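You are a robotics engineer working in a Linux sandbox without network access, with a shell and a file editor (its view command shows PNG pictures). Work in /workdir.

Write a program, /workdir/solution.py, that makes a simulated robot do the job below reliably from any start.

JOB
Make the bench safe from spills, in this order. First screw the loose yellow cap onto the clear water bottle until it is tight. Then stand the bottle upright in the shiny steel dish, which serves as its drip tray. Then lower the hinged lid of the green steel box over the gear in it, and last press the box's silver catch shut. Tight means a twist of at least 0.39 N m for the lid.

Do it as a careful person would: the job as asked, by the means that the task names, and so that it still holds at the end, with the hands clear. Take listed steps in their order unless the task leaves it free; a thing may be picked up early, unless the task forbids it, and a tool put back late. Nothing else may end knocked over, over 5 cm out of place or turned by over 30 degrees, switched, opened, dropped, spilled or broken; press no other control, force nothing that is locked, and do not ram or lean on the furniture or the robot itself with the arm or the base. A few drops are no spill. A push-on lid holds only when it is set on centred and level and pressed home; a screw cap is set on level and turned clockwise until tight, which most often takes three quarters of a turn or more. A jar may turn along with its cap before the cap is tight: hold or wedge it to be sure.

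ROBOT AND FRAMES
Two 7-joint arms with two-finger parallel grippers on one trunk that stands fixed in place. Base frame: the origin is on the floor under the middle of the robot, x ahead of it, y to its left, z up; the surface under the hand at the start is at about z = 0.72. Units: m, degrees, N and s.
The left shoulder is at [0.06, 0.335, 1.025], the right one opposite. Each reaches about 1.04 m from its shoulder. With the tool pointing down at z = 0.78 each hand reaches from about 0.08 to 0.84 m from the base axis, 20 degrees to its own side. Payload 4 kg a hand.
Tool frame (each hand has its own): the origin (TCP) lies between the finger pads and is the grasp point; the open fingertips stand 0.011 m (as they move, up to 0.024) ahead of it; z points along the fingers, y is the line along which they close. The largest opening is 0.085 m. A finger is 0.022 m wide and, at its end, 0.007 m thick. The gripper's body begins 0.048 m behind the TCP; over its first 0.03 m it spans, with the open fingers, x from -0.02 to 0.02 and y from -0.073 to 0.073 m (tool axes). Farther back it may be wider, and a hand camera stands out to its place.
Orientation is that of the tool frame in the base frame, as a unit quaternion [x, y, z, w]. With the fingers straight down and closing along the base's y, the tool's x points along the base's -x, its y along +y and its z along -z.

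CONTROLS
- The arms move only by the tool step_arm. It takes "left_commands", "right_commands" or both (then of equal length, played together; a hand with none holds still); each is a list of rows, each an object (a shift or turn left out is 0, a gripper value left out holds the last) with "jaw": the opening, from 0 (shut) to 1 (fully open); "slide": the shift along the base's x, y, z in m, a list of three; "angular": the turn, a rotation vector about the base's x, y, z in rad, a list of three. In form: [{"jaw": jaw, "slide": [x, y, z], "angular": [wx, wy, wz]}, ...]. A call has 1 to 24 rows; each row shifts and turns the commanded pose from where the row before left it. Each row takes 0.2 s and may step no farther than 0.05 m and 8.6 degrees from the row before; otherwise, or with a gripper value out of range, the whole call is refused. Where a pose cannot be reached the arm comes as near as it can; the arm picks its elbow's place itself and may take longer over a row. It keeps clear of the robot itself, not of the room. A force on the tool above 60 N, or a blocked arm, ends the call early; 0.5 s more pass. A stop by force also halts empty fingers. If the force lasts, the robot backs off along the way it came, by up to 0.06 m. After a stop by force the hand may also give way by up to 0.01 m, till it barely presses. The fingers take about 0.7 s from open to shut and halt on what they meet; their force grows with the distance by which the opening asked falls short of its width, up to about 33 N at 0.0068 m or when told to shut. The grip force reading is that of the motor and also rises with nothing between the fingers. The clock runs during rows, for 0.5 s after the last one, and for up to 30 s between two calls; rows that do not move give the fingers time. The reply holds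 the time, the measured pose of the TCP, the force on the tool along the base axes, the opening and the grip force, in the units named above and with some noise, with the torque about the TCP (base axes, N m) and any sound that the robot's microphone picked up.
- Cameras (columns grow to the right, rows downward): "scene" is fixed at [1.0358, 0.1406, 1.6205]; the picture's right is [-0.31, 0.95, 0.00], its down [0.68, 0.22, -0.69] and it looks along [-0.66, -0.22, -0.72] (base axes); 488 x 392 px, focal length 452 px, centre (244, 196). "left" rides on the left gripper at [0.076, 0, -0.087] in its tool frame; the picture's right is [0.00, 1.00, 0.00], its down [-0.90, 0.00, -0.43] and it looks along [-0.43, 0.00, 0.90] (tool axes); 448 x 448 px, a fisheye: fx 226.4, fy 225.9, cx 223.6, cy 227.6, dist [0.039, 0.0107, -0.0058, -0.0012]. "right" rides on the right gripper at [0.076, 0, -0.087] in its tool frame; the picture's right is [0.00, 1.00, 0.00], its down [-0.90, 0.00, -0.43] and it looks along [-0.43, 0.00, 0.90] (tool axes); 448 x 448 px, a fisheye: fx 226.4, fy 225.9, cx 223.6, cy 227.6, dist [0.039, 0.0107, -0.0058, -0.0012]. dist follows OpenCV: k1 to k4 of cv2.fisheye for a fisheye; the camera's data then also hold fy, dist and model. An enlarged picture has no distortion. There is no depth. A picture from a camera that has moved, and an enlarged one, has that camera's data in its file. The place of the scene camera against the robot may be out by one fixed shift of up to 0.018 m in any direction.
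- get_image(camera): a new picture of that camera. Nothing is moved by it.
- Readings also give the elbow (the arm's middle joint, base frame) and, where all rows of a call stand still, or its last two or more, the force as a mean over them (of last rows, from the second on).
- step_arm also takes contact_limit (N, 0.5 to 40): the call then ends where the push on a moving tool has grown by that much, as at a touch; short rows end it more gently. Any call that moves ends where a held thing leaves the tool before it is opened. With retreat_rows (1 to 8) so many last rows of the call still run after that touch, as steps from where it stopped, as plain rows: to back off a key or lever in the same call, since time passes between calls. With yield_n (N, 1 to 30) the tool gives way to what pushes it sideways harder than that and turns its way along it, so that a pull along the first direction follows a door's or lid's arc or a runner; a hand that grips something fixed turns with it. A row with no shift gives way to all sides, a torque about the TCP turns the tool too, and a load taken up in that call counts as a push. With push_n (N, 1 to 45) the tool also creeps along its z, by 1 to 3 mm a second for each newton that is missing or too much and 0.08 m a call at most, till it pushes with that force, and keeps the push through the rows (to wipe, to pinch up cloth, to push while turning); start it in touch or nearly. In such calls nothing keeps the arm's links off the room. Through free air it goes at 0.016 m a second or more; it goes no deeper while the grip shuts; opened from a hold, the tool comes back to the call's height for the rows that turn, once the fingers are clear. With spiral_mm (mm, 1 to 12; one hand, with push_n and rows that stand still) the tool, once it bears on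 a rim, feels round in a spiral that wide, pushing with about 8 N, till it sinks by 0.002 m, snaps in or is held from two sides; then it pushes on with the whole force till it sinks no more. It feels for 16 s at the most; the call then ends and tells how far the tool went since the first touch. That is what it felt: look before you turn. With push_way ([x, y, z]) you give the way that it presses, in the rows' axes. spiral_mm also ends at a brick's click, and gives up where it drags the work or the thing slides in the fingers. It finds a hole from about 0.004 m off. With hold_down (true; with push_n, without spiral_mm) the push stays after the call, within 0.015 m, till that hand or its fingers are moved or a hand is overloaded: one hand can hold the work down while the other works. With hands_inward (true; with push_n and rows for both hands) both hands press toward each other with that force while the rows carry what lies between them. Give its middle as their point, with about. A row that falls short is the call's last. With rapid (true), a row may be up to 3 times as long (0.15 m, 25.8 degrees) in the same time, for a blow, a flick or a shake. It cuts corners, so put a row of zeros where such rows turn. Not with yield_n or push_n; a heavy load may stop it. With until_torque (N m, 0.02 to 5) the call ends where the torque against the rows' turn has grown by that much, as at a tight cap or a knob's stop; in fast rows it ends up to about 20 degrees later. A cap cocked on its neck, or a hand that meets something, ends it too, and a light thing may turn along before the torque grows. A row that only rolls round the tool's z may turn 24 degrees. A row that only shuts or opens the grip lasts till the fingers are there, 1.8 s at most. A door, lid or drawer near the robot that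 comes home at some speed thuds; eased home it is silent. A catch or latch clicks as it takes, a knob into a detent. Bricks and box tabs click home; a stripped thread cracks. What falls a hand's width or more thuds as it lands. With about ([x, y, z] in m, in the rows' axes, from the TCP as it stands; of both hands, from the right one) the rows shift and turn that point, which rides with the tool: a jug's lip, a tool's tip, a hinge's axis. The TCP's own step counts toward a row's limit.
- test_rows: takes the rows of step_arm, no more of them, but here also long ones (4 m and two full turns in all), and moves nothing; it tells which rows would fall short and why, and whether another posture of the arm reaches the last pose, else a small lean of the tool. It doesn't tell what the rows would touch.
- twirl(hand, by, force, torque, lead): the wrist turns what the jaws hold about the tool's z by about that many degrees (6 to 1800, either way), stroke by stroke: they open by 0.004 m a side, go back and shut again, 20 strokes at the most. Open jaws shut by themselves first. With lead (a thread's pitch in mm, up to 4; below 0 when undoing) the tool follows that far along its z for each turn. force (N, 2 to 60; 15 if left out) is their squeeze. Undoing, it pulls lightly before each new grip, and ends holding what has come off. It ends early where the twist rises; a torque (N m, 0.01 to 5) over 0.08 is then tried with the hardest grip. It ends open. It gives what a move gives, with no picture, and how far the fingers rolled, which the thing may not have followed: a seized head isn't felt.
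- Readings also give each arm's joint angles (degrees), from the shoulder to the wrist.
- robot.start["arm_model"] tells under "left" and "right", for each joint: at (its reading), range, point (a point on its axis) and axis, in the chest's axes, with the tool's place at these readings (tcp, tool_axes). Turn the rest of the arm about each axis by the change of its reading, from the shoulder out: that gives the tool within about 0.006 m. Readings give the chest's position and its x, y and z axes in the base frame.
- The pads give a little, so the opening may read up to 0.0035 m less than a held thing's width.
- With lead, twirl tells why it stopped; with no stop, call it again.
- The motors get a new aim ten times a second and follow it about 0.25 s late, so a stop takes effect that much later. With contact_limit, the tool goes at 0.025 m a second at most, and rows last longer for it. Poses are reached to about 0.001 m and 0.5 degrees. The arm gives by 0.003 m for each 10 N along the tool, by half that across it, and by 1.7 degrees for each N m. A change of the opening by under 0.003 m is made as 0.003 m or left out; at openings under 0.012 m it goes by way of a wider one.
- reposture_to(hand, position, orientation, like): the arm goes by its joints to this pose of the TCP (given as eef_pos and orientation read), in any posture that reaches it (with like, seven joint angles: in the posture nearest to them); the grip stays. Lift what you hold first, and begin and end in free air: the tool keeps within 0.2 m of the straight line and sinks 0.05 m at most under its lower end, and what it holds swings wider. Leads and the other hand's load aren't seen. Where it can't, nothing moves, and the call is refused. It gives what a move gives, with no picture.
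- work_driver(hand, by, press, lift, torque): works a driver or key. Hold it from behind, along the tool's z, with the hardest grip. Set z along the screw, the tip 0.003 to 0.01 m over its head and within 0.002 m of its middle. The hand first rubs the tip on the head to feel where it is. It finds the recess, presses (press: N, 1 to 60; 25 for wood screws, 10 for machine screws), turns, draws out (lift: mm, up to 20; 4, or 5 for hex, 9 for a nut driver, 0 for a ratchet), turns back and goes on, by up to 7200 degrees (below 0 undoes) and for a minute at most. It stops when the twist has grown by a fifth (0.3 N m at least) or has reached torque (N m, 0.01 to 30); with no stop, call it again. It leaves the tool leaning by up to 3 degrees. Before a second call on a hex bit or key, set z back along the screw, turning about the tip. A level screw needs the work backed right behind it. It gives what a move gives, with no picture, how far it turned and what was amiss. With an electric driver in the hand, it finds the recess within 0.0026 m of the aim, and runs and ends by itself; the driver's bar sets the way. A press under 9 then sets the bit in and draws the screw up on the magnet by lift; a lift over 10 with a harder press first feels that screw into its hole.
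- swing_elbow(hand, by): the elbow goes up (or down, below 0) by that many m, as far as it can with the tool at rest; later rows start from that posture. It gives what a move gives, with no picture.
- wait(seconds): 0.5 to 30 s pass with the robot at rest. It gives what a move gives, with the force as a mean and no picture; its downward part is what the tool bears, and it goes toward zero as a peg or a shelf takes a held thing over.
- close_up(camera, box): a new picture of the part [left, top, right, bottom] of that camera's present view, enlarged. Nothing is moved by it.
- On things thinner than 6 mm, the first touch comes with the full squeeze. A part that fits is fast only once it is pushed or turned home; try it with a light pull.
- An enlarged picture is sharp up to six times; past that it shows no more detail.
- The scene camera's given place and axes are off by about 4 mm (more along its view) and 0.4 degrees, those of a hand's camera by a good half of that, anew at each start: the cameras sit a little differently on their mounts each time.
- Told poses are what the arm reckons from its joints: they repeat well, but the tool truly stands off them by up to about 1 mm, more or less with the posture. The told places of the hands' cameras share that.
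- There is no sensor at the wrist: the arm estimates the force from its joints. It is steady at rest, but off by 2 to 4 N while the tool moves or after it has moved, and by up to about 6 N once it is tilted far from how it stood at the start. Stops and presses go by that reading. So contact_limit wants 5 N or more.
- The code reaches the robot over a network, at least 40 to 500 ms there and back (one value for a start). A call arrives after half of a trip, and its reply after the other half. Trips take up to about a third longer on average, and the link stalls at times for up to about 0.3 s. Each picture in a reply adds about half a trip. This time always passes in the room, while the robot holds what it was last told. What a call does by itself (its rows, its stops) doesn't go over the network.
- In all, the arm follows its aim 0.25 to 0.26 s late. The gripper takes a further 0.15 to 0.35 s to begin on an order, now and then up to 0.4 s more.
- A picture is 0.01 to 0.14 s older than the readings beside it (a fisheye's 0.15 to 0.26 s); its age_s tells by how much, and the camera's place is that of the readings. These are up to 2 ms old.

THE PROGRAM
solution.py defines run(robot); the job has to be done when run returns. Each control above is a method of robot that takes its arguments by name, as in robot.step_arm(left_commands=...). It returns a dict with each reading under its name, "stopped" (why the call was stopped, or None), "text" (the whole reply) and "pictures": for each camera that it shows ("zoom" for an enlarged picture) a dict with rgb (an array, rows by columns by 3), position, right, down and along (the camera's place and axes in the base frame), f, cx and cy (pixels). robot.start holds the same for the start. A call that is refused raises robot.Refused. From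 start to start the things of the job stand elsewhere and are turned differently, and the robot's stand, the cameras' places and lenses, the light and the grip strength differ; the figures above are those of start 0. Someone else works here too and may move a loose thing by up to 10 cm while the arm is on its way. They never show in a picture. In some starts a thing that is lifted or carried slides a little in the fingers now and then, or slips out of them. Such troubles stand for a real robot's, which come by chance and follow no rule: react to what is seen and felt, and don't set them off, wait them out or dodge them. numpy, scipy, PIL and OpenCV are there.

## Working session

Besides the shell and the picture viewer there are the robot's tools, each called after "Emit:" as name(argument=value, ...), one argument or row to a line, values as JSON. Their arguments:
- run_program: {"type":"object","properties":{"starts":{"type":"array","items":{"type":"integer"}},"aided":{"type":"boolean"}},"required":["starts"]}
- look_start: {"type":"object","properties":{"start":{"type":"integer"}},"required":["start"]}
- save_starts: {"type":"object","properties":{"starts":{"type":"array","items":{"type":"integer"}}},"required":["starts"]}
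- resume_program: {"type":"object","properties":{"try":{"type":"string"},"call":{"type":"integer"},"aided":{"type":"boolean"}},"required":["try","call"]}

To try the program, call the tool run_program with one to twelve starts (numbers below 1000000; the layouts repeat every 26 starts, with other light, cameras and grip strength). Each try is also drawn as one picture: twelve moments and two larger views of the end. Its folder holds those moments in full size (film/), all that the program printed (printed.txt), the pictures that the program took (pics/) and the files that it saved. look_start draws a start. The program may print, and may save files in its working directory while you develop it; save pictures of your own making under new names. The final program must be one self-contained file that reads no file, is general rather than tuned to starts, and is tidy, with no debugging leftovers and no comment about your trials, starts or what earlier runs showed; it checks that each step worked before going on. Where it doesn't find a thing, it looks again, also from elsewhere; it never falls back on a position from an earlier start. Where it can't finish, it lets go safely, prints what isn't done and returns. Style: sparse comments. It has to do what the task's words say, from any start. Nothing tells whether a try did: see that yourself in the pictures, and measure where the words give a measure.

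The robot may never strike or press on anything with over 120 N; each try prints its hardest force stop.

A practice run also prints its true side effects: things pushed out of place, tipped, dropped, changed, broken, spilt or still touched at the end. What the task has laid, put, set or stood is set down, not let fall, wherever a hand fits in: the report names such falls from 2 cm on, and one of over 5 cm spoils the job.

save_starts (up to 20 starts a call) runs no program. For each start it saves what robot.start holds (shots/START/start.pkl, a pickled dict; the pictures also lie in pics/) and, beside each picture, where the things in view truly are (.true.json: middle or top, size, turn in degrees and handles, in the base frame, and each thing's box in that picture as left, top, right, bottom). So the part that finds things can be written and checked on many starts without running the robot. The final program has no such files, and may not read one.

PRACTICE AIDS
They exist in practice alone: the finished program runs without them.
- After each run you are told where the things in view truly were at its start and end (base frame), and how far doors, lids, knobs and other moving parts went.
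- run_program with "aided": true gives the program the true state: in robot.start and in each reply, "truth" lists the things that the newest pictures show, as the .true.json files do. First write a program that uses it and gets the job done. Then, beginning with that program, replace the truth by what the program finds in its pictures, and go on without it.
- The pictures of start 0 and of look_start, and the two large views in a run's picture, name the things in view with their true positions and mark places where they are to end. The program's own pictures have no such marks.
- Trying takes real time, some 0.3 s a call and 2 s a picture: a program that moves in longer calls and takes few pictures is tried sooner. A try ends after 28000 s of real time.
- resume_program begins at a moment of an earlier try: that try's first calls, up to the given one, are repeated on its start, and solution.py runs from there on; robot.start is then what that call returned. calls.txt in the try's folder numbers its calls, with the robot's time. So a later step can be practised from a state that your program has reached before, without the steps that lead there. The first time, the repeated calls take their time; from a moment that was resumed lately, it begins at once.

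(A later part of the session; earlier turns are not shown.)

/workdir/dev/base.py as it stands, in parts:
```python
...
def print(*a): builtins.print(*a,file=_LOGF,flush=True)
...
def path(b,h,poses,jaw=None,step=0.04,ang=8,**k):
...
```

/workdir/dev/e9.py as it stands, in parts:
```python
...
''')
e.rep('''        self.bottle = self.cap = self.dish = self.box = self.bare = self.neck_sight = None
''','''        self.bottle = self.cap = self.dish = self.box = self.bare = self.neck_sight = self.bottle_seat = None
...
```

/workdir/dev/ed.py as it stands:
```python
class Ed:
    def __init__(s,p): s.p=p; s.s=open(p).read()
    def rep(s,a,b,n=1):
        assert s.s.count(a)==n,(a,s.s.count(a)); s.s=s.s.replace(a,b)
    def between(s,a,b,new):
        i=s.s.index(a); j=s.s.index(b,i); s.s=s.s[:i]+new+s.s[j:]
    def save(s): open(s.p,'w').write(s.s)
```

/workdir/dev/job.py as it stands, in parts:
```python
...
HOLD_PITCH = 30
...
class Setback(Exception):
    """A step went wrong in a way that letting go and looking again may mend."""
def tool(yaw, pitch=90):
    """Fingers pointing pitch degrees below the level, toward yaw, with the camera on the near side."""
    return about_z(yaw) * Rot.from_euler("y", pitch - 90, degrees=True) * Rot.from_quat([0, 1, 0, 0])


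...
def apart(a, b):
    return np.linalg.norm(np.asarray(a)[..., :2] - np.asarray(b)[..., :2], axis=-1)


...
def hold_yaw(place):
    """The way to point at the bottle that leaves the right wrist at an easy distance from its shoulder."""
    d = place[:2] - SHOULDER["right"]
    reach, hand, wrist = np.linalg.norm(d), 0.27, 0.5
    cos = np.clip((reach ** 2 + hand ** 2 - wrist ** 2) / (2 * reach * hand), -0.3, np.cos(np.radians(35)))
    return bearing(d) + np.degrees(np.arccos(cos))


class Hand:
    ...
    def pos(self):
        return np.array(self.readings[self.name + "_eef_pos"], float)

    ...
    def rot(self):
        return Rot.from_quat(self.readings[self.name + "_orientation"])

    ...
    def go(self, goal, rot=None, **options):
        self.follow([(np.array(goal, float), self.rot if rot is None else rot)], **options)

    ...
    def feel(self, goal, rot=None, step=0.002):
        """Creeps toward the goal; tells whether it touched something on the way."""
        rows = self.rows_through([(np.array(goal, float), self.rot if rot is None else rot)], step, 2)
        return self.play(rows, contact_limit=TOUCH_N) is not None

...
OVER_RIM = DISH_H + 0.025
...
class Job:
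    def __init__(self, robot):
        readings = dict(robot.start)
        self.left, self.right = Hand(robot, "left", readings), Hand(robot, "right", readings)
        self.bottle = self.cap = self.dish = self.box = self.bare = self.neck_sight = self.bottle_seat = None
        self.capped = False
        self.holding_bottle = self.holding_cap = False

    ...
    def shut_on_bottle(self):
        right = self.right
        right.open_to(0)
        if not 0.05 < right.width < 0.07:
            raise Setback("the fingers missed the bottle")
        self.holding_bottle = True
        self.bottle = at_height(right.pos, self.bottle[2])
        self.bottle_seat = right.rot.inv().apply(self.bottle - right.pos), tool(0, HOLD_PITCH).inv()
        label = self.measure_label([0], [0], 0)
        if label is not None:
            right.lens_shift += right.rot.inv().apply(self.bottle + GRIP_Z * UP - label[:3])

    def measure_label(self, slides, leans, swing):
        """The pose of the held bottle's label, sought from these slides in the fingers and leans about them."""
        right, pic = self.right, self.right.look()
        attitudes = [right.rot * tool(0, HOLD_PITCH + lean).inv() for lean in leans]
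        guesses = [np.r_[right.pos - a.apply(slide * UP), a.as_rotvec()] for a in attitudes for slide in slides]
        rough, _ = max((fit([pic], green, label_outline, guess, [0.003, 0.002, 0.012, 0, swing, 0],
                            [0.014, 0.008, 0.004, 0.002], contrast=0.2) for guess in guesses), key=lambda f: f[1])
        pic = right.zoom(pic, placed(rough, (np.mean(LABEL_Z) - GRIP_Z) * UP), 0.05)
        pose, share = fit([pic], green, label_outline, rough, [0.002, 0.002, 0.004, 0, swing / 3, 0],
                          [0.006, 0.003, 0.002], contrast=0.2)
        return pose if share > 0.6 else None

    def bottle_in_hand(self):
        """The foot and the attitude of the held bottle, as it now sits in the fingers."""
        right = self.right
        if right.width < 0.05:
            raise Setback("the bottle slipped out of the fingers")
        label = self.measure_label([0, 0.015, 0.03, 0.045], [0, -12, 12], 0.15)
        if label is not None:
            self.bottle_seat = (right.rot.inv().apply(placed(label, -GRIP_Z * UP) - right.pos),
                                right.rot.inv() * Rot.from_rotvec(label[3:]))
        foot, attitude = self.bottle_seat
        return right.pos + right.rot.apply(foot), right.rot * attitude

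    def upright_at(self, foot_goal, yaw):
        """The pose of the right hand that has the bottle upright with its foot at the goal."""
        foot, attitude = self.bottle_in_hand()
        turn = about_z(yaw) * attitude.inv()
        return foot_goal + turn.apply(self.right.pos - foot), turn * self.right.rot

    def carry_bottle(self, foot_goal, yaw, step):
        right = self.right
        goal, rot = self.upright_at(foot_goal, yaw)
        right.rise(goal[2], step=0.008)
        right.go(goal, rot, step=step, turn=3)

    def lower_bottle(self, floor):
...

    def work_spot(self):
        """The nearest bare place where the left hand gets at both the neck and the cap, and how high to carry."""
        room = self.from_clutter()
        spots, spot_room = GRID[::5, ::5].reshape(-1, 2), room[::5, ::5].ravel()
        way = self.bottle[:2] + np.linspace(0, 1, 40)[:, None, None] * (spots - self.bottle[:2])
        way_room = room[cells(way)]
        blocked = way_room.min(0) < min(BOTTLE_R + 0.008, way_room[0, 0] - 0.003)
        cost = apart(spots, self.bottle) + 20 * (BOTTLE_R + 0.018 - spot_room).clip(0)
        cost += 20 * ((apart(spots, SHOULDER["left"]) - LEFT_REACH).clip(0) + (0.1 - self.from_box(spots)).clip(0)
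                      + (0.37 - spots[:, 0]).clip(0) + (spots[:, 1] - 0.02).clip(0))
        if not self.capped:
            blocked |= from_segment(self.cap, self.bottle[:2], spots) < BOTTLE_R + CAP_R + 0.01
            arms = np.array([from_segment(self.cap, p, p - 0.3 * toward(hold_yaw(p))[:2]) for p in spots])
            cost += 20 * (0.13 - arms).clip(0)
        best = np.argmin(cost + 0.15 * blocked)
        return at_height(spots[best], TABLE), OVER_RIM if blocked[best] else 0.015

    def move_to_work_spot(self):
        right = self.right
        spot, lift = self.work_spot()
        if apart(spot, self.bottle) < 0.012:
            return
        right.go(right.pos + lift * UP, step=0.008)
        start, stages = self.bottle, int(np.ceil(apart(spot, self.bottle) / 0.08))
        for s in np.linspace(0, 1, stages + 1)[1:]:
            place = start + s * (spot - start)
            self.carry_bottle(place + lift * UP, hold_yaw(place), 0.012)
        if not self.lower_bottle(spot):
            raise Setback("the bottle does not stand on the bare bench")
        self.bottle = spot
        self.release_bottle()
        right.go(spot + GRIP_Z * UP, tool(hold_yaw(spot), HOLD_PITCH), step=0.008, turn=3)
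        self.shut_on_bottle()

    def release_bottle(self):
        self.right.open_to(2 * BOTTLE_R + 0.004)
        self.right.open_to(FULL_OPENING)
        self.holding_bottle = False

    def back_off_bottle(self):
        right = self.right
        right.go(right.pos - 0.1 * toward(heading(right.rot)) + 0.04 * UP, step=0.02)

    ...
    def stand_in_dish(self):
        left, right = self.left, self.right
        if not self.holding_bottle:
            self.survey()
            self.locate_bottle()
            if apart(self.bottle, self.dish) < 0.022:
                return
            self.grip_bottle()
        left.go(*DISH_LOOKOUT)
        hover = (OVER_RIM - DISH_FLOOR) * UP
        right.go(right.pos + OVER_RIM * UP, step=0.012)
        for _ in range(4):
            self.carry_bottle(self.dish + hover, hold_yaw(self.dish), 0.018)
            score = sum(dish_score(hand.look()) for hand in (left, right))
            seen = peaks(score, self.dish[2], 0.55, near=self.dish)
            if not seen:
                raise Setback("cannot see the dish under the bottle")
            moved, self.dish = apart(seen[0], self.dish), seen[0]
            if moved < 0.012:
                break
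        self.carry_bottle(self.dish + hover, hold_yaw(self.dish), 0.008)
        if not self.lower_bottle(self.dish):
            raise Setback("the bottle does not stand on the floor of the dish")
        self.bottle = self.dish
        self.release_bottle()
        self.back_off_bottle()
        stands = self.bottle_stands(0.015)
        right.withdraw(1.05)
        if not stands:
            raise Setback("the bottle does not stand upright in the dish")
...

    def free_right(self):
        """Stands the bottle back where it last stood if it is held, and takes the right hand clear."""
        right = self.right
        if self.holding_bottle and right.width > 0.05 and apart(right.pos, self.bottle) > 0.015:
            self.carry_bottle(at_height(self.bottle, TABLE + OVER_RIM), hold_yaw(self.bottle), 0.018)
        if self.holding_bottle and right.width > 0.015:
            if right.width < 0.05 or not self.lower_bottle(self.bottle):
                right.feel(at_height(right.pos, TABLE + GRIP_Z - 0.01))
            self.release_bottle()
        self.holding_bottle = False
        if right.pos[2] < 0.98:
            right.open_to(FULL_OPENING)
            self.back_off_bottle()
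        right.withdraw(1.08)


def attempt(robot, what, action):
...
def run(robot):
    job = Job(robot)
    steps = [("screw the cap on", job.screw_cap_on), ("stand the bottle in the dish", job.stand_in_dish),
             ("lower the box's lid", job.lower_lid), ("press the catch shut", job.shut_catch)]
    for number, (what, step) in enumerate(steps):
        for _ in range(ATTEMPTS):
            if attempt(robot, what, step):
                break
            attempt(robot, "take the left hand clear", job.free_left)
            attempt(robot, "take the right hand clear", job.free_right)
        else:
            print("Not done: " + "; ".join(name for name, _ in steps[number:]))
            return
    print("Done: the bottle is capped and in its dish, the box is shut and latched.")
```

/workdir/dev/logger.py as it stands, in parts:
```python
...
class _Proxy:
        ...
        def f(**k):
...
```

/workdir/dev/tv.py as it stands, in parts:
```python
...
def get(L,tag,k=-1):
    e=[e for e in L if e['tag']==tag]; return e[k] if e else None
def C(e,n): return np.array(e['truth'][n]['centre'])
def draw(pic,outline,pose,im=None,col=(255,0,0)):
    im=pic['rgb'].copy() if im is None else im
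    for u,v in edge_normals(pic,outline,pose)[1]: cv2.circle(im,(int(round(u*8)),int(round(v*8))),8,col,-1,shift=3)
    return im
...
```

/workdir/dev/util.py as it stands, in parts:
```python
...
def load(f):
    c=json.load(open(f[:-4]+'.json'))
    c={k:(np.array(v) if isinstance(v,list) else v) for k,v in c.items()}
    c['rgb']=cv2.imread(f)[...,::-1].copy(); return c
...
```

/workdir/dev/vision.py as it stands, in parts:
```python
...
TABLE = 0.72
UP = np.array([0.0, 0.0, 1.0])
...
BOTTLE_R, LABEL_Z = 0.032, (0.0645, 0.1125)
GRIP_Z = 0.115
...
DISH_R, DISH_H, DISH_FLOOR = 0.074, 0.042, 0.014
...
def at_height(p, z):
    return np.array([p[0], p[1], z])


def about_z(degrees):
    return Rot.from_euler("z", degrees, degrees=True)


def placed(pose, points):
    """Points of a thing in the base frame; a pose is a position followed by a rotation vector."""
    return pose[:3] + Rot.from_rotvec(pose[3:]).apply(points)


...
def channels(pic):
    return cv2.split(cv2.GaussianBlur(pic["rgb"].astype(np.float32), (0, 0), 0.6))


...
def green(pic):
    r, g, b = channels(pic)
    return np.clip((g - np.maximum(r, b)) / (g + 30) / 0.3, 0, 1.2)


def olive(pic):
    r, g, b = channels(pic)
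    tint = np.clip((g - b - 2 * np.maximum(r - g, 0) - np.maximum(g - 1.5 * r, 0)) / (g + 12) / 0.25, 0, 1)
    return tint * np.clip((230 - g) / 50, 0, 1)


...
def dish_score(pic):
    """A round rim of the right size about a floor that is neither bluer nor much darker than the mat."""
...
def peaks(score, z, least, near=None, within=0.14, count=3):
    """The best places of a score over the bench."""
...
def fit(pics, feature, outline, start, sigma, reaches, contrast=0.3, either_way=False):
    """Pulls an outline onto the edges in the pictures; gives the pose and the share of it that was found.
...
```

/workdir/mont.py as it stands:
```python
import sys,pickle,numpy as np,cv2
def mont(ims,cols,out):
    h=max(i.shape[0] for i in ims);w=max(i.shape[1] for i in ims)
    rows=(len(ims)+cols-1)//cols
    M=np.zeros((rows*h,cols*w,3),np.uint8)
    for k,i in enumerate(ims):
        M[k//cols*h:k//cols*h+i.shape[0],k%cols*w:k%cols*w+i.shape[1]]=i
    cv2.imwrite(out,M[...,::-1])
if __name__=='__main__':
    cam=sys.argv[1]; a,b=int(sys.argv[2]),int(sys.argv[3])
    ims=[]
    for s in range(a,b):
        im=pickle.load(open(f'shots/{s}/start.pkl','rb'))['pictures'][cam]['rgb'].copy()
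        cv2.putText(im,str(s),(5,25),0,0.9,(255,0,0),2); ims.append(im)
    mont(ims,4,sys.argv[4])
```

View /tmp/a.png

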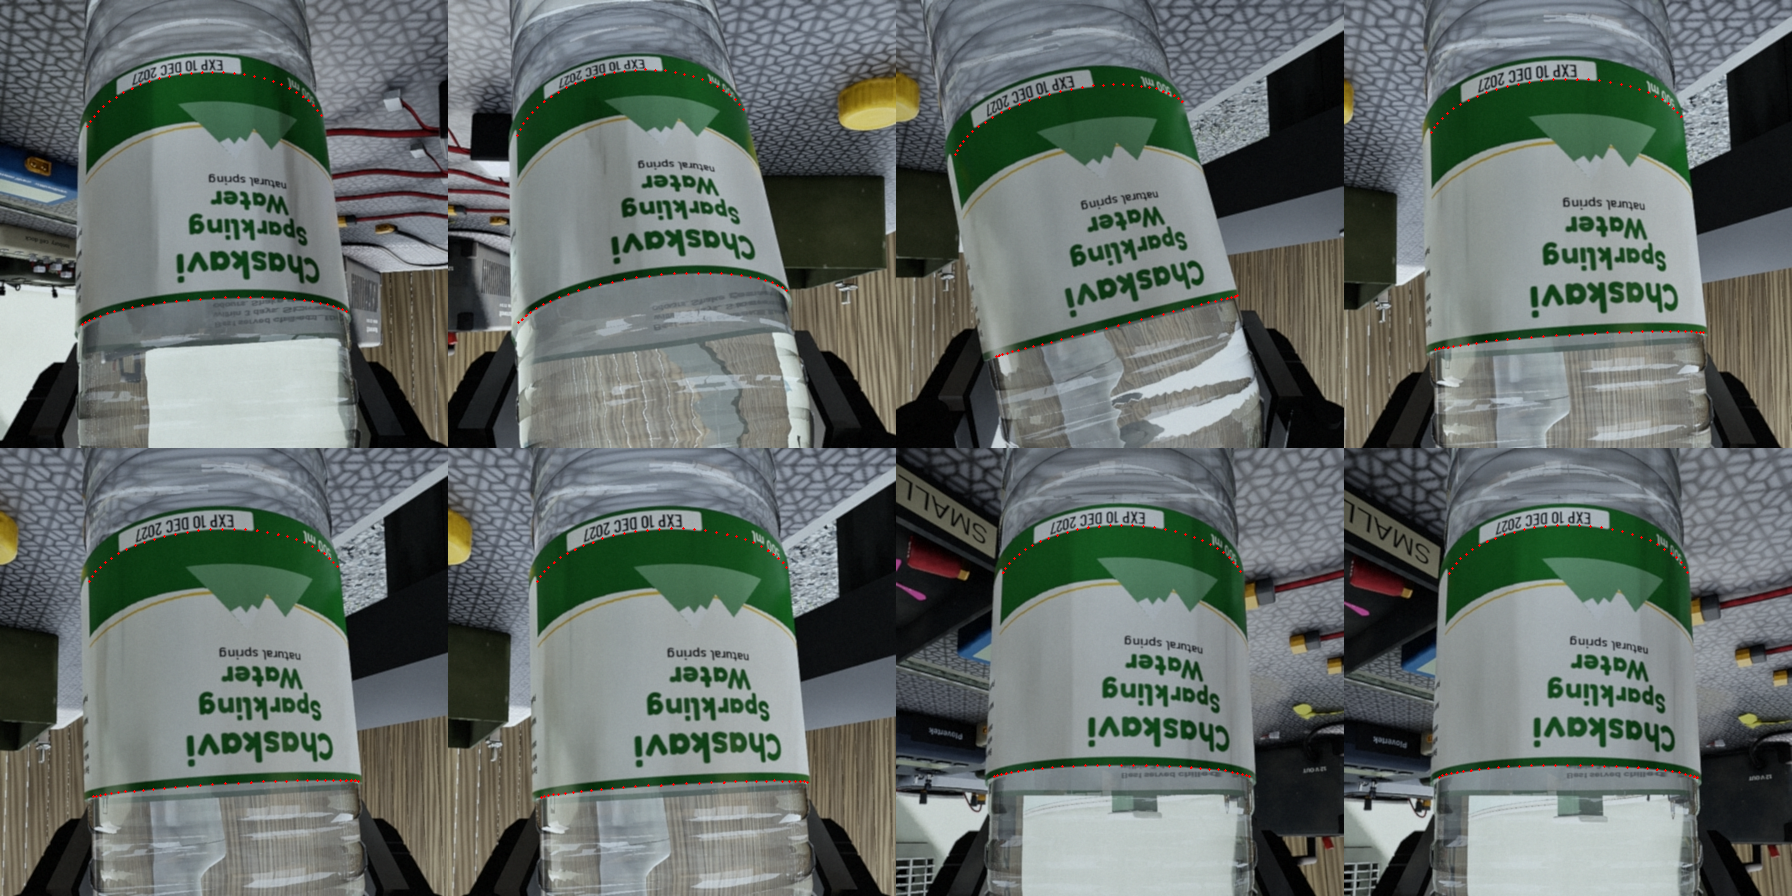

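```bash
cd /workdir/dev && cat > t11.py <<'EOF'
from tv import *
exec(open('/workdir/dev/job.py').read())
def arr(p): return {k:np.asarray(v) if isinstance(v,list) else v for k,v in p.items()}
def lg(pic): return cv2.morphologyEx(green(pic),cv2.MORPH_CLOSE,np.ones((2*int(0.035*pic['f'])+1,1),np.uint8))
def meas(pic,zoom,pos,rot,sh,slides,leans,roll,swing):
    pic,zoom=(dict(p,position=p['position']+rot.apply(sh)) for p in (pic,zoom))
    att=[rot*tool(0,HOLD_PITCH+l).inv() for l in leans]
    G=[np.r_[pos-a.apply(s*UP),a.as_rotvec()] for a in att for s in slides]
    rough,q0=max((fit([pic],lg,label_outline,g,[.003,.003,.012,roll,swing,0],[.014,.008,.004,.002],contrast=.2) for g in G),key=lambda f:f[1])
    p,q=fit([zoom],lg,label_outline,rough,[.002,.002,.004,roll/3,swing/3,0],[.006,.003,.002],contrast=.2)
    return [(rough,q0),(p,q)],att[0]
E=[[],[]]
for d in sys.argv[1:]:
    L=pickle.load(open(d+'/log.pkl','rb')); sh=[np.zeros(3),np.zeros(3)]
    for i,e in enumerate(L):
        if not e['tag'].endswith('measure_label'): continue
        pic,zoom=arr(e['pic']),arr(L[i+1]['pic']); pos=np.array(e['pose'][0]); rot=Rot.from_quat(e['pose'][1])
        for m in (0,1):
            if 'shut_on' in e['tag']:
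                r,_=meas(pic,zoom,pos,rot,sh[m],[0],[0],0,0)
                sh[m]=sh[m]+rot.inv().apply(at_height(pos,TABLE+GRIP_Z)-r[m][0][:3]); continue
            r,up=meas(pic,zoom,pos,rot,sh[m],(0,.015,.03,.045),(0,-12,12),.1,.15); p,q=r[m]
            a=Rot.from_rotvec(p[3:]); T=e['truth'].get('water bottle')
            if T:
                err=(C(e,'water bottle')-placed(p,(0.106-GRIP_Z)*UP))*1000; dt=np.degrees(np.arccos(a.apply(UP)[2]))-T['tilt']
                E[m].append([q,np.linalg.norm(err[:2]),abs(err[2]),abs(dt)])
                if E[m][-1][1]>4 or abs(err[2])>3 or abs(dt)>2.5 or q<0.7: print('mode',m,d[-12:],i,'q %.2f'%q,err,'%.1f'%dt,'fresh' if 'water bottle' in e['fresh'] else 'stale')
            elif q<0.7: print('mode',m,d[-12:],i,'q %.2f'%q)
for m in (0,1): print(m,len(E[m]),np.round(np.percentile(E[m],[0,50,90,100],axis=0),2).tolist())
EOF
python3 t11.py ../runs/027_* ../runs/024_* ../runs/023_start2[45] ../runs/026_start{100,103,104,111}
```

```text
mode 0 027_start103 20 q 0.81 [-4.4 -5.9  0.8] 0.1 fresh
mode 0 027_start103 22 q 0.77 [-2.5 -6.   1. ] -0.0 fresh
mode 1 027_start103 22 q 0.74 [-2.8 -4.   2.3] -2.6 fresh
mode 0 027_start103 24 q 0.76 [-1.4 -5.6  0.2] 0.8 fresh
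mode 1 027_start103 24 q 0.74 [-1.5 -5.6  0.3] 0.7 fresh
mode 0 027_start103 26 q 0.76 [ 0.6 -7.3  0.6] -0.3 fresh
mode 1 027_start103 26 q 0.71 [-0.8 -4.5  1.7] -2.4 fresh
mode 0 027_start103 28 q 0.74 [ 2.4 -5.4  0.6] 0.3 fresh
mode 0 027_start103 30 q 0.77 [ 2.9 -5.9  0.7] -0.6 fresh
mode 1 027_start103 30 q 0.63 [ 0.1 -2.9  2.4] -2.1 fresh
mode 0 027_start103 32 q 0.81 [ 2.5 -5.8  0.8] -0.1 fresh
mode 0 027_start103 34 q 0.81 [ 2.2 -5.2  0.9] -0.3 fresh
mode 0 027_start103 36 q 0.81 [ 2.9 -5.9  0.9] -0.3 fresh
mode 0 027_start103 38 q 0.81 [ 2.6 -5.6  0.5] 0.1 fresh
mode 0 027_start103 40 q 0.82 [ 2.9 -6.   0.5] -0.2 fresh
mode 0 027_start103 42 q 0.79 [-4.3 -6.1  0.5] 0.2 fresh
mode 1 027_start103 42 q 0.65 [-3.2 -3.6  1.7] -2.9 fresh
mode 0 027_start103 44 q 0.81 [-4.9 -5.6  1.3] 0.3 fresh
mode 0 027_start103 46 q 0.81 [-5.3 -7.1  2.3] 1.0 fresh
mode 1 027_start103 46 q 0.63 [-3.3 -4.1  2.9] 3.4 fresh
mode 0 027_start103 68 q 0.77 [-4.6 -7.3 -1.6] 2.0 fresh
mode 0 027_start103 80 q 0.77 [ 3.4 -6.5 -0.4] 1.4 fresh
mode 0 /024_start16 18 q 0.66 [ 0.6 -2.3  1. ] 0.9 fresh
mode 0 /024_start16 20 q 0.68 [ 0.  -1.9 -0.4] 0.5 fresh
mode 0 /024_start16 22 q 0.58 [ 0.7 -2.6  0.7] 0.5 fresh
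mode 0 /024_start16 24 q 0.63 [ 0.6 -3.7  0.4] 0.6 fresh
mode 0 /024_start16 56 q 0.65 [ 0.5 -3.1  0.6] 0.9 fresh
mode 0 /024_start22 18 q 0.79 [ 0.2  0.4 -1. ] 3.1 fresh
mode 0 /024_start22 28 q 0.69 [-1.4 -0.7  0.1] -0.2 fresh
mode 0 /024_start22 30 q 0.65 [-1.1 -0.8  0.9] 0.2 fresh
mode 0 /024_start22 56 q 0.66 [ 0.1 -1.8  0. ] 0.6 fresh
mode 0 /024_start22 60 q 0.58 [-0.  -0.6 -0.5] 2.6 fresh
mode 0 /024_start22 62 q 0.69 [-0.6 -0.5 -0.5] 0.1 fresh
mode 0 /024_start22 64 q 0.69 [-0.6 -1.2  0.2] 0.0 fresh
mode 0 /024_start26 44 q 0.90 [-2.2  4.1  0.9] 0.6 fresh
mode 1 /024_start26 44 q 0.90 [-2.4  4.1  0.8] 0.6 fresh
mode 0 /024_start26 46 q 0.94 [-1.3  4.9  0.2] -0.2 fresh
mode 1 /024_start26 46 q 0.89 [-1.4  4.9  0.1] -0.5 fresh
mode 1 026_start103 18 q 0.66
mode 1 026_start103 22 q 0.65
mode 1 026_start103 26 q 0.68
mode 1 026_start103 28 q 0.66
mode 1 026_start103 30 q 0.66
mode 0 026_start103 46 q 0.68
mode 1 026_start103 72 q 0.68
mode 1 026_start111 50 q 0.68
0 153 [[0.58, 0.1, 0.0, 0.03], [0.87, 1.65, 0.52, 0.56], [0.94, 5.56, 0.98, 1.13], [0.98, 8.88, 2.31, 3.15]]
1 153 [[0.63, 0.08, 0.0, 0.01], [0.87, 1.71, 0.62, 0.51], [0.92, 3.4, 1.35, 1.37], [0.97, 5.8, 2.94, 3.44]]
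```

```bash
cd /workdir/dev && cat > e11.py <<'EOF'
from ed import Ed
e=Ed('job.py')
e.rep('self.neck_sight = self.bottle_seat = None','self.neck_sight = None')
e.between('''        self.bottle_seat = right.rot.inv().apply(self.bottle - right.pos)''','''    def work_spot(self):''','''        label = self.measure_label([0], [0], 0)
        right.lens_shift += right.rot.inv().apply(self.bottle + GRIP_Z * UP - label[:3])

    def measure_label(self, slides, leans, swing):
        """The pose of the held bottle's label, sought from these slides in the fingers and leans about them."""
        right, pic = self.right, self.right.look()
        attitudes = [right.rot * tool(0, HOLD_PITCH + lean).inv() for lean in leans]
        guesses = [np.r_[right.pos - a.apply(slide * UP), a.as_rotvec()] for a in attitudes for slide in slides]
        rough, _ = max((fit([pic], green, label_outline, guess, [0.003, 0.003, 0.012, swing, swing, 0],
                            [0.014, 0.008, 0.004, 0.002], contrast=0.2) for guess in guesses), key=lambda f: f[1])
        pic = right.zoom(pic, placed(rough, (np.mean(LABEL_Z) - GRIP_Z) * UP), 0.05)
        pose, share = fit([pic], green, label_outline, rough, [0.002, 0.002, 0.004, swing / 3, swing / 3, 0],
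                          [0.006, 0.003, 0.002], contrast=0.2)
        if share < 0.55:
            raise Setback("cannot make out the bottle in the fingers")
        return pose

    def bottle_in_hand(self):
        """The foot and the attitude of the held bottle, as it now sits in the fingers."""
        if self.right.width < 0.05:
            raise Setback("the bottle slipped out of the fingers")
        label = self.measure_label([0, 0.02, 0.04], [0, 12], 0.12)
        return placed(label, -GRIP_Z * UP), Rot.from_rotvec(label[3:])

    def upright_at(self, place, foot, attitude):
        """The pose of the right hand that has the held bottle upright with its foot at this place."""
        turn = about_z(hold_yaw(place)) * attitude.inv()
        return place + turn.apply(self.right.pos - foot), turn * self.right.rot

    def carry_bottle(self, goal):
        """Takes the bottle's foot to the goal by short stages, lifting and righting it anew if it has slid."""
        right = self.right
        for _ in range(20):
            foot, attitude = self.bottle_in_hand()
            if foot[2] < goal[2] - 0.005:
                right.go(right.pos + (goal[2] - foot[2]) * UP, step=0.008)
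                continue
            stages = np.ceil(np.linalg.norm(goal - foot) / 0.07)
            place = foot + (goal - foot) / stages
            right.go(*self.upright_at(place, foot, attitude), step=0.012, turn=3)
            if goal[2] < TABLE + DISH_H:
                self.bottle = at_height(place, TABLE)
            if stages == 1:
                return
        raise Setback("the bottle keeps sliding in the fingers")

    def lower_bottle(self, floor):
        """Lowers the bottle till it stands upright on this floor."""
        right = self.right
        for _ in range(3):
            if not right.feel(*self.upright_at(floor + 0.008 * UP, *self.bottle_in_hand()), step=0.005):
                right.feel(*self.upright_at(floor - 0.008 * UP, *self.bottle_in_hand()))
            foot, attitude = self.bottle_in_hand()
            if attitude.apply(UP)[2] > np.cos(np.radians(4.5)) and abs(foot[2] - floor[2]) < 0.007:
                self.bottle = floor
                return
            right.go(right.pos + 0.012 * UP, step=0.006)
        raise Setback("the bottle does not come to stand upright")

''')
e.between('''        right.go(right.pos + lift * UP, step=0.008)''','''        self.release_bottle()
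        right.go(spot''','''        self.carry_bottle(spot + lift * UP)
        self.lower_bottle(spot)
''')
e.between('''        hover = (OVER_RIM - DISH_FLOOR) * UP''','''        self.release_bottle()
        self.back_off_bottle()
        stands''','''        for _ in range(4):
            self.carry_bottle(at_height(self.dish, TABLE + OVER_RIM))
            score = sum(dish_score(hand.look()) for hand in (left, right))
            seen = peaks(score, self.dish[2], 0.55, near=self.dish)
            if not seen:
                raise Setback("cannot see the dish under the bottle")
            moved, self.dish = apart(seen[0], self.dish), seen[0]
            if moved < 0.012:
                break
        self.lower_bottle(self.dish)
''')
e.between('''    def free_right(self):''','''        if right.pos[2] < 0.98:''','''    def put_bottle_back(self):
        """Stands the bottle where it last stood, if it is still held."""
        if self.holding_bottle and self.right.width > 0.05:
            if apart(self.right.pos, self.bottle) > 0.02:
                self.carry_bottle(at_height(self.bottle, TABLE + OVER_RIM))
            self.lower_bottle(self.bottle)
            self.release_bottle()

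    def free_right(self):
        """Takes the right hand clear; a bottle that still hangs in it is first let down by touch."""
        right = self.right
        if self.holding_bottle and right.width > 0.015:
            right.feel(at_height(right.pos, TABLE + GRIP_Z - 0.01))
            self.release_bottle()
        self.holding_bottle = False
''')
e.rep('''            attempt(robot, "take the right hand clear", job.free_right)
''','''            attempt(robot, "put the bottle back", job.put_bottle_back)
            attempt(robot, "take the right hand clear", job.free_right)
''')
e.save()
EOF
python3 e11.py && sed -n '/def move_to_work_spot/,/def release_bottle/p;/def stand_in_dish/,/def view_box/p' job.py; cat > t12.py <<'EOF'
from tv import *
exec(open('/workdir/dev/job.py').read())
def arr(p): return {k:np.asarray(v) if isinstance(v,list) else v for k,v in p.items()}
class H:
    def look(s): return s.p[0]
    def zoom(s,*a): return s.p[1]
J=Job.__new__(Job); J.right=h=H(); h.width=0.058
_fit=fit; Q=[]
def fit(*a,**k):
    r=_fit(*a,**k); Q.append(r[1]); return r
E=[]
for d in sys.argv[1:]:
    L=pickle.load(open(d+'/log.pkl','rb')); sh=np.zeros(3)
    for i,e in enumerate(L):
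        if not e['tag'].endswith('measure_label'): continue
        h.pos=np.array(e['pose'][0]); h.rot=Rot.from_quat(e['pose'][1])
        h.p=[dict(p,position=p['position']+h.rot.apply(sh)) for p in (arr(e['pic']),arr(L[i+1]['pic']))]
        try:
            if 'shut_on' in e['tag']:
                p=J.measure_label([0],[0],0); sh=sh+h.rot.inv().apply(at_height(h.pos,TABLE+GRIP_Z)-p[:3])
                if Q[-1]<0.72: print('grip',d[-12:],i,Q[-1])
                continue
            foot,a=J.bottle_in_hand()
        except Setback as s: print(d,i,s,Q[-1]); continue
        T=e['truth'].get('water bottle'); q=Q[-1]
        if T:
            err=(C(e,'water bottle')-foot-a.apply(0.106*UP))*1000; dt=np.degrees(np.arccos(a.apply(UP)[2]))-T['tilt']
            E.append([q,np.linalg.norm(err[:2]),abs(err[2]),abs(dt)])
            if E[-1][1]>9 or abs(err[2])>3 or abs(dt)>2.5 or q<0.7: print(d[-12:],i,'q %.2f'%q,err,'%.1f'%dt)
        elif q<0.72: print(d[-12:],i,'q %.2f'%q)
print(len(E),np.round(np.percentile(E,[0,50,90,100],axis=0),2).tolist())
EOF
python3 t12.py ../runs/027_* ../runs/024_* ../runs/023_start2[45] ../runs/026_* ../runs/020_*
```

```text
    def move_to_work_spot(self):
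        right = self.right
        spot, lift = self.work_spot()
        if apart(spot, self.bottle) < 0.012:
            return
        self.carry_bottle(spot + lift * UP)
        self.lower_bottle(spot)
        self.release_bottle()
        right.go(spot + GRIP_Z * UP, tool(hold_yaw(spot), HOLD_PITCH), step=0.008, turn=3)
        self.shut_on_bottle()

    def release_bottle(self):
    def stand_in_dish(self):
        left, right = self.left, self.right
        if not self.holding_bottle:
            self.survey()
            self.locate_bottle()
            if apart(self.bottle, self.dish) < 0.022:
                return
            self.grip_bottle()
        left.go(*DISH_LOOKOUT)
        for _ in range(4):
            self.carry_bottle(at_height(self.dish, TABLE + OVER_RIM))
            score = sum(dish_score(hand.look()) for hand in (left, right))
            seen = peaks(score, self.dish[2], 0.55, near=self.dish)
            if not seen:
                raise Setback("cannot see the dish under the bottle")
            moved, self.dish = apart(seen[0], self.dish), seen[0]
            if moved < 0.012:
                break
        self.lower_bottle(self.dish)
        self.release_bottle()
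        self.back_off_bottle()
        stands = self.bottle_stands(0.015)
        right.withdraw(1.05)
        if not stands:
            raise Setback("the bottle does not stand upright in the dish")

    def view_box(self):
../runs/024_start21 18 cannot make out the bottle in the fingers 0.5
../runs/024_start21 20 cannot make out the bottle in the fingers 0.5161290322580645
../runs/024_start21 22 cannot make out the bottle in the fingers 0.532258064516129
/024_start21 24 q 0.56 [ 0.4 -4.   0.3] 8.1
../runs/024_start21 26 cannot make out the bottle in the fingers 0.5161290322580645
../runs/024_start21 52 cannot make out the bottle in the fingers 0.532258064516129
../runs/024_start21 56 cannot make out the bottle in the fingers 0.5
../runs/024_start21 58 cannot make out the bottle in the fingers 0.5483870967741935
../runs/024_start21 60 cannot make out the bottle in the fingers 0.4838709677419355
026_start103 26 q 0.71
grip 026_start103 32 0.6612903225806451
026_start103 46 q 0.65
026_start103 48 q 0.65
grip 026_start103 74 0.6612903225806451
026_start103 98 q 0.65
../runs/026_start109 50 cannot make out the bottle in the fingers 0.5483870967741935
../runs/026_start109 56 cannot make out the bottle in the fingers 0.5483870967741935
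182 [[0.56, 0.09, 0.0, 0.0], [0.89, 1.66, 0.45, 0.52], [0.92, 4.99, 0.95, 1.02], [0.98, 8.21, 1.73, 8.06]]
```

```bash
cd /workdir/dev && grep "measure_label" ../runs/024_start21/dev.txt ../runs/026_start109/dev.txt | cut -c1-200; cat > /tmp/x.py <<'EOF'
import sys; sys.path.insert(0,'/workdir/dev')
from tv import *
ims=[]
for d,ix in (('024_start21',(18,19)),('026_start109',(50,51)),('026_start103',(32,33)),('024_start22',(60,61))):
    L=pickle.load(open('/workdir/runs/'+d+'/log.pkl','rb'))
    for i in ix:
        p=L[i]['pic']; ims.append(cv2.resize(p['rgb'],(448,448))); ims.append(cv2.resize(np.dstack([(green(p)*200).astype(np.uint8)]*3),(448,448)))
mont(ims,4,'/tmp/a.png')
EOF
python3 /tmp/x.py
```

```text
../runs/024_start21/dev.txt:FIT grip_bottle/shut_on_bottle/measure_label 17 green [ 0.6914 -0.1519  0.8362] d [1.9 1.7 0.2] rot [0. 0. 0.] q 0.85
../runs/024_start21/dev.txt:FIT move_to_work_spot/carry_bottle/bottle_in_hand/measure_label 19 green [ 0.6896 -0.1544  0.8491] d [ 0.8 -0.2 -0.3] rot [ 0.  -0.7  0. ] q 0.82
../runs/024_start21/dev.txt:FIT move_to_work_spot/carry_bottle/bottle_in_hand/measure_label 21 green [ 0.6436 -0.122   0.85  ] d [ 0.8 -0.5 -1.5] rot [-0.   0.1 -0. ] q 0.82
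../runs/024_start21/dev.txt:FIT move_to_work_spot/carry_bottle/bottle_in_hand/measure_label 23 green [ 0.5971 -0.0916  0.8498] d [ 0.6 -0.2 -1.7] rot [ 0.   0.2 -0. ] q 0.82
../runs/024_start21/dev.txt:FIT move_to_work_spot/lower_bottle/carry_bottle/bottle_in_hand/measure_label 25 green [ 0.55   -0.0597  0.8495] d [ 0.6  0.1 -1.3] rot [0.  0.6 0. ] q 0.82
../runs/024_start21/dev.txt:FIT move_to_work_spot/lower_bottle/bottle_in_hand/measure_label 27 green [ 0.5498 -0.0597  0.843 ] d [ 0.2 -0.  -1.6] rot [0.  0.4 0. ] q 0.85
../runs/024_start21/dev.txt:FIT move_to_work_spot/shut_on_bottle/measure_label 29 green [ 0.5508 -0.0595  0.835 ] d [ 0.7  0.3 -0.8] rot [-0.  0. -0.] q 0.82
../runs/024_start21/dev.txt:FIT carry_bottle/bottle_in_hand/measure_label 53 green [ 0.5504 -0.0607  0.9018] d [ 0.4 -0.  -1. ] rot [ 0.  -0.3  0. ] q 0.82
../runs/024_start21/dev.txt:FIT carry_bottle/bottle_in_hand/measure_label 57 green [ 0.4776 -0.2349  0.9021] d [-0.3 -0.  -0.9] rot [-0.  -0.3 -0. ] q 0.84
../runs/024_start21/dev.txt:FIT lower_bottle/carry_bottle/bottle_in_hand/measure_label 59 green [ 0.4781 -0.2338  0.9019] d [-0.1 -0.7 -1.4] rot [-0.  -0.5  0. ] q 0.79
../runs/024_start21/dev.txt:FIT lower_bottle/bottle_in_hand/measure_label 61 green [ 0.4788 -0.2334  0.857 ] d [-0.  -0.3 -0.5] rot [-0.  -0.2  0. ] q 0.81
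../runs/026_start109/dev.txt:FIT grip_bottle/shut_on_bottle/measure_label 19 green [ 0.4703 -0.2223  0.8366] d [1.3 1.8 1.1] rot [0. 0. 0.] q 0.85
../runs/026_start109/dev.txt:FIT move_to_work_spot/carry_bottle/bottle_in_hand/measure_label 21 green [ 0.4697 -0.2237  0.8494] d [ 0.2  0.5 -0.4] rot [ 0.  -0.4  0. ] q 0.87
../runs/026_start109/dev.txt:FIT move_to_work_spot/lower_bottle/carry_bottle/bottle_in_hand/measure_label 23 green [ 0.4203 -0.1799  0.8494] d [ 1.1  0.1 -0.9] rot [-0.   0.5  0. ] q 0.66
../runs/026_start109/dev.txt:FIT move_to_work_spot/lower_bottle/bottle_in_hand/measure_label 25 green [ 0.42   -0.1805  0.8436] d [ 0.4 -0.3 -0.3] rot [ 0.  -0.4  0. ] q 0.87
../runs/026_start109/dev.txt:FIT move_to_work_spot/shut_on_bottle/measure_label 27 green [ 0.4198 -0.1794  0.8349] d [-0.2  0.7 -0.8] rot [0. 0. 0.] q 0.89
../runs/026_start109/dev.txt:FIT carry_bottle/bottle_in_hand/measure_label 51 green [ 0.4195 -0.1806  0.9022] d [-0.  -0.3 -1.1] rot [0.  0.1 0. ] q 0.84
../runs/026_start109/dev.txt:FIT carry_bottle/bottle_in_hand/measure_label 55 green [ 0.4674 -0.3916  0.9027] d [ 0.3  0.4 -0.3] rot [ 0.  -0.9 -0. ] q 0.82
../runs/026_start109/dev.txt:FIT lower_bottle/carry_bottle/bottle_in_hand/measure_label 57 green [ 0.46   -0.3857  0.9008] d [ 0.4 -1.  -1.4] rot [-0.  -0.9  0. ] q 0.68
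../runs/026_start109/dev.txt:FIT lower_bottle/bottle_in_hand/measure_label 59 green [ 0.4597 -0.3827  0.8574] d [ 0.2 -0.1 -1.1] rot [ 0. -0.  0.] q 0.85
```

View /tmp/a.png

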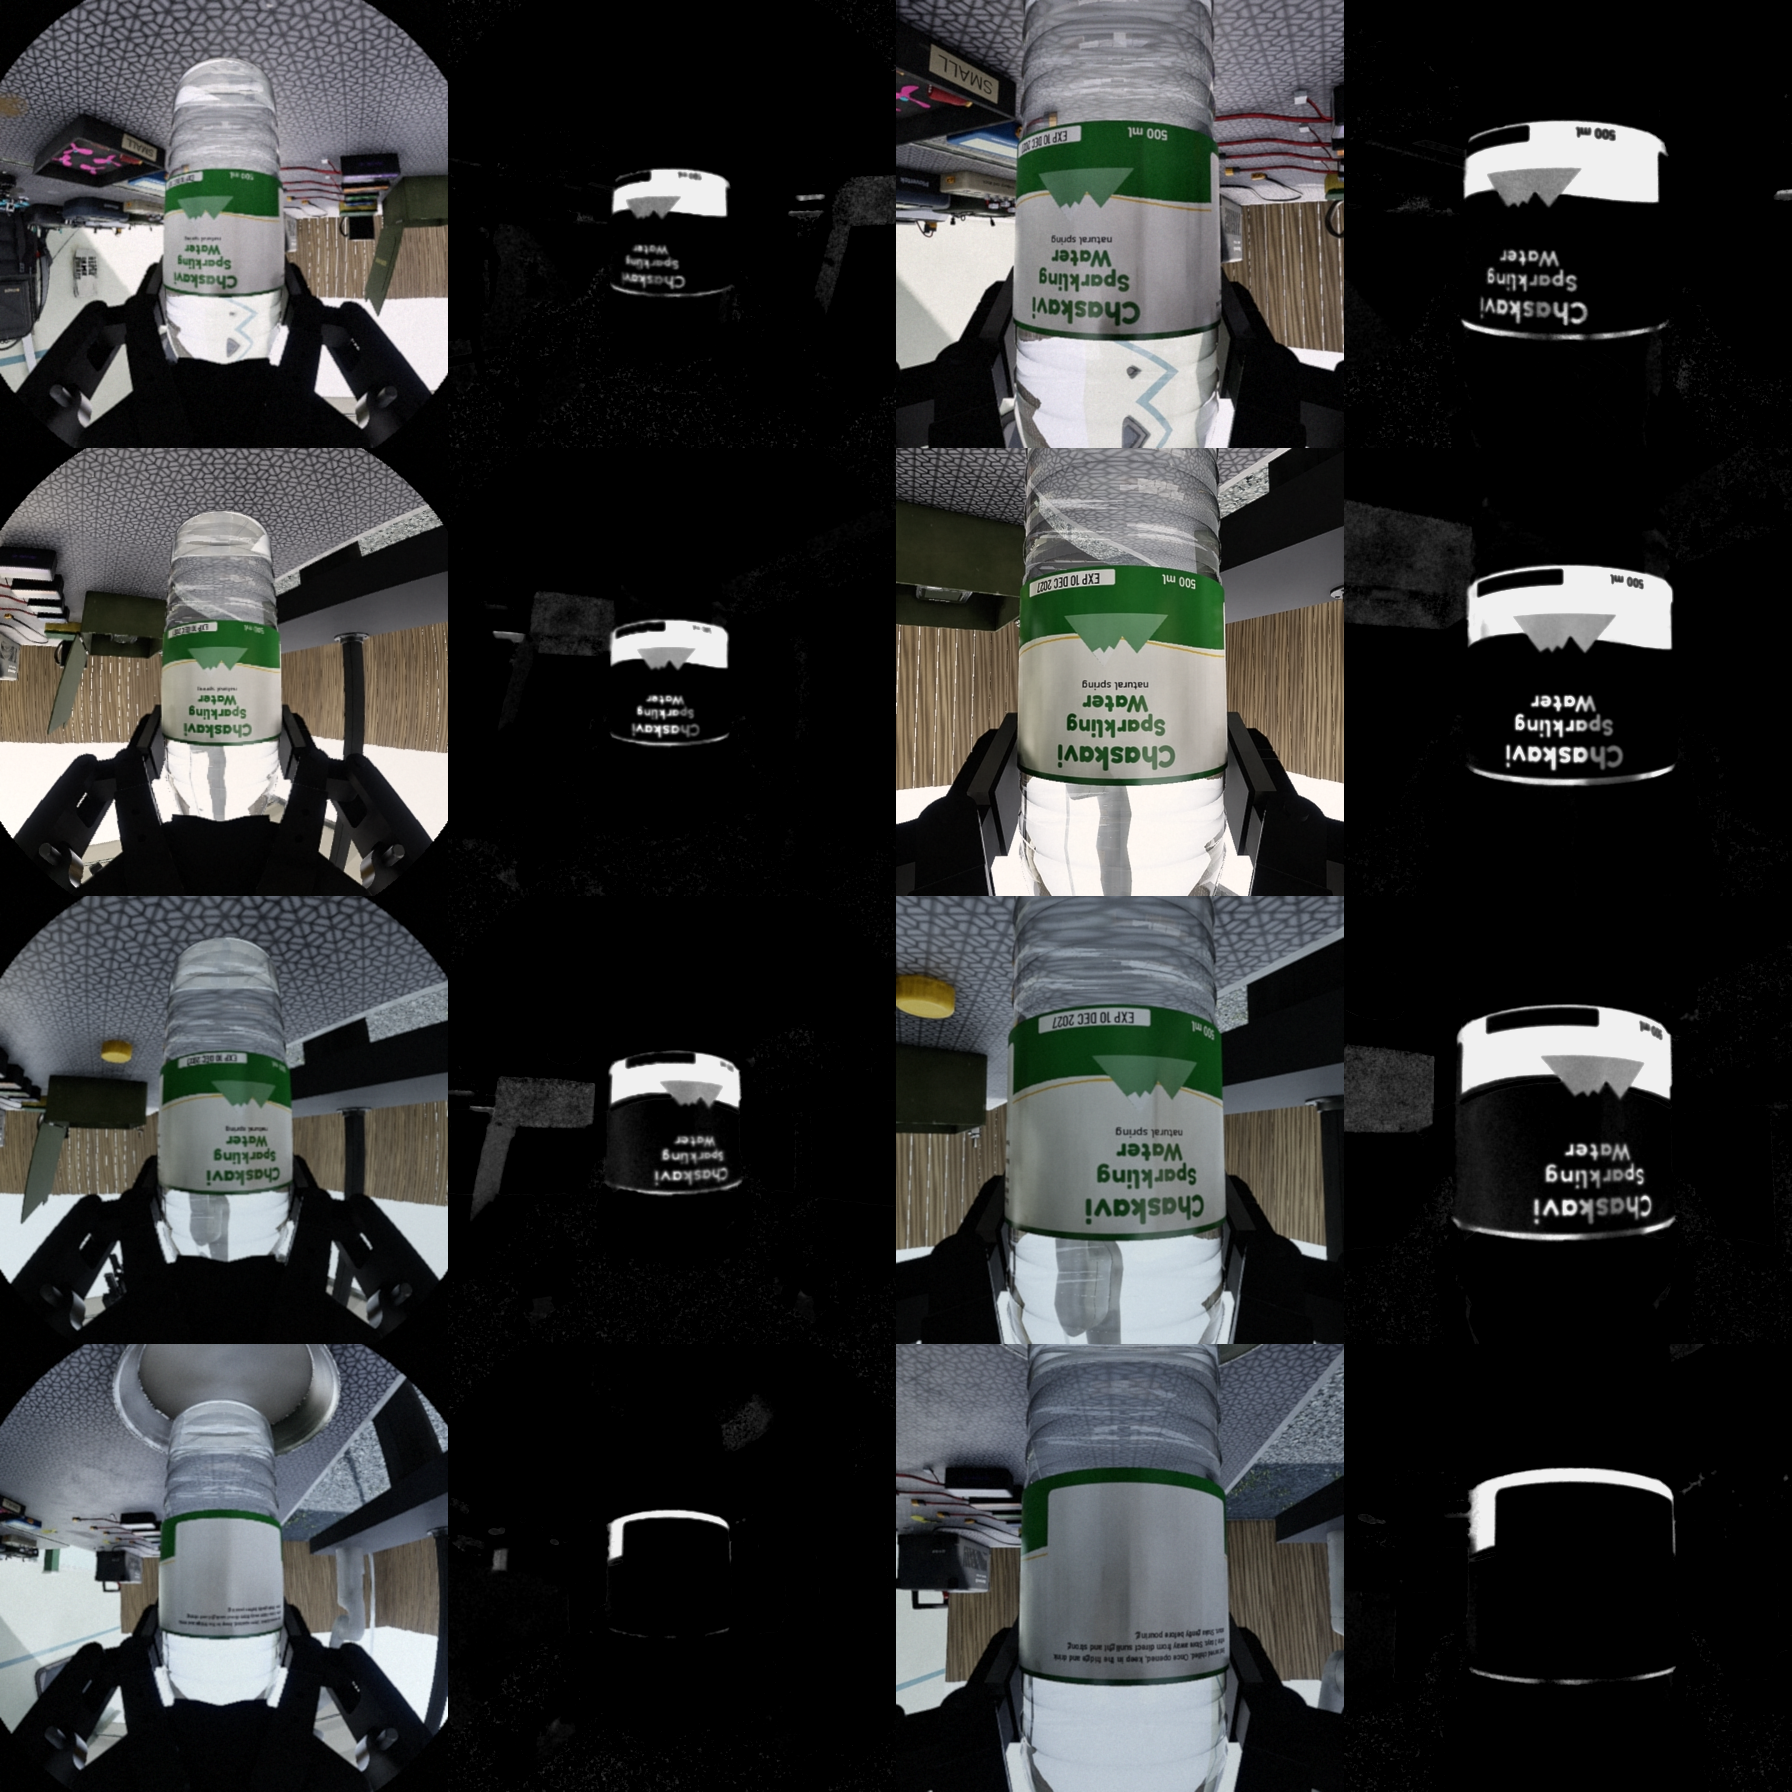

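```bash
cd /workdir/dev && cat > e12.py <<'EOF'
from ed import Ed
e=Ed('vision.py')
e.between('def green(pic):','def olive(pic):','''def label(pic):
    """Green, filled in from the first to the last of it in each column."""
    r, g, b = channels(pic)
    green = np.clip(cv2.blur((g - np.maximum(r, b)) / (g + 30), (7, 1)) / 0.1 - 0.5, 0, 1)
    return np.minimum(np.maximum.accumulate(green), np.maximum.accumulate(green[::-1])[::-1])


''')
e.save()
e=Ed('job.py')
e.between('''        label = self.measure_label([0], [0], 0)''','''    def upright_at(''','''        right.lens_shift += right.rot.inv().apply(self.bottle - self.bottle_in_hand(swing=0)[0])

    def bottle_in_hand(self, swing=0.12):
        """The foot and the attitude of the held bottle, as its label shows that it now sits in the fingers."""
        right = self.right
        if right.width < 0.05:
            raise Setback("the bottle slipped out of the fingers")
        upright = right.rot * tool(0, HOLD_PITCH).inv()
        pic = right.zoom(right.look(), right.pos - upright.apply(0.04 * UP), 0.06)
        pose, share = max((fit([pic], label, label_outline,
                               np.r_[right.pos - upright.apply(slide * UP), upright.as_rotvec()],
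                               [0.004, 0.003, 0.012, swing, swing, 0], [0.018, 0.01, 0.005, 0.002])
                           for slide in (0, 0.02, 0.04)), key=lambda f: f[1])
        if share < 0.55:
            raise Setback("cannot make out the bottle in the fingers")
        return placed(pose, -GRIP_Z * UP), Rot.from_rotvec(pose[3:])

''')
e.save()
EOF
python3 e12.py; grep -n "green" job.py vision.py | head; python3 - <<'EOF'
s=open('t12.py').read()
s=s.replace("p=J.measure_label([0],[0],0); sh=sh+h.rot.inv().apply(at_height(h.pos,TABLE+GRIP_Z)-p[:3])","p=J.bottle_in_hand(0)[0]; sh=sh+h.rot.inv().apply(at_height(h.pos,TABLE)-p)")
s=s.replace("Q[-1]","max(Q[-3:])").replace("endswith('measure_label')","endswith(('measure_label','bottle_in_hand'))").replace("E[-1][1]>9","E[-1][1]>5")
open('t12.py','w').write(s)
EOF
python3 t12.py ../runs/027_* ../runs/024_* ../runs/023_start2[45] ../runs/026_* ../runs/020_*
```

```text
vision.py:1:"""Cap the water bottle, stand it in the steel dish, then shut and latch the green box."""
vision.py:94:    green = np.clip(cv2.blur((g - np.maximum(r, b)) / (g + 30), (7, 1)) / 0.1 - 0.5, 0, 1)
vision.py:95:    return np.minimum(np.maximum.accumulate(green), np.maximum.accumulate(green[::-1])[::-1])
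vision.py:229:    """The label's green borders, about the place where the bottle is gripped."""
027_start103 22 q 0.81 [-2.  -3.5  1.9] -2.5
/024_start26 46 q 0.92 [-1.4  5.3  0.2] -0.4
026_start103 22 q 0.69
026_start103 24 q 0.71
026_start103 26 q 0.66
026_start103 28 q 0.71
026_start103 30 q 0.66
026_start111 56 q 0.71
190 [[0.76, 0.16, 0.0, 0.01], [0.89, 1.58, 0.48, 0.49], [0.95, 2.94, 1.01, 0.97], [0.97, 5.47, 1.95, 2.52]]
```

```bash
cd /workdir/dev && cat > /tmp/x.py <<'EOF'
import sys; sys.path.insert(0,'/workdir/dev')
from tv import *
exec(open('/workdir/dev/job.py').read())
def arr(p): return {k:np.asarray(v) if isinstance(v,list) else v for k,v in p.items()}
class H:
    def look(s): return s.p[0]
    def zoom(s,*a): return s.p[1]
J=Job.__new__(Job); J.right=h=H(); h.width=0.058
ims=[]
for d,ix in (('026_start103',(22,26)),('026_start111',(50,56)),('027_start103',(22,28)),('024_start22',(60,)),('024_start21',(18,))):
    L=pickle.load(open('/workdir/runs/'+d+'/log.pkl','rb'))
    for i in ix:
        e=L[i]; h.pos=np.array(e['pose'][0]); h.rot=Rot.from_quat(e['pose'][1]); h.p=[arr(e['pic']),arr(L[i+1]['pic'])]
        f,a=J.bottle_in_hand(); pose=np.r_[f+a.apply(GRIP_Z*UP),a.as_rotvec()]; p=h.p[1]
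        ims+= [draw(p,label_outline,pose),np.dstack([(label(p)*200).astype(np.uint8)]*3)]
mont(ims,4,'/tmp/a.png')
EOF
python3 /tmp/x.py
```

```text
(no output)
```

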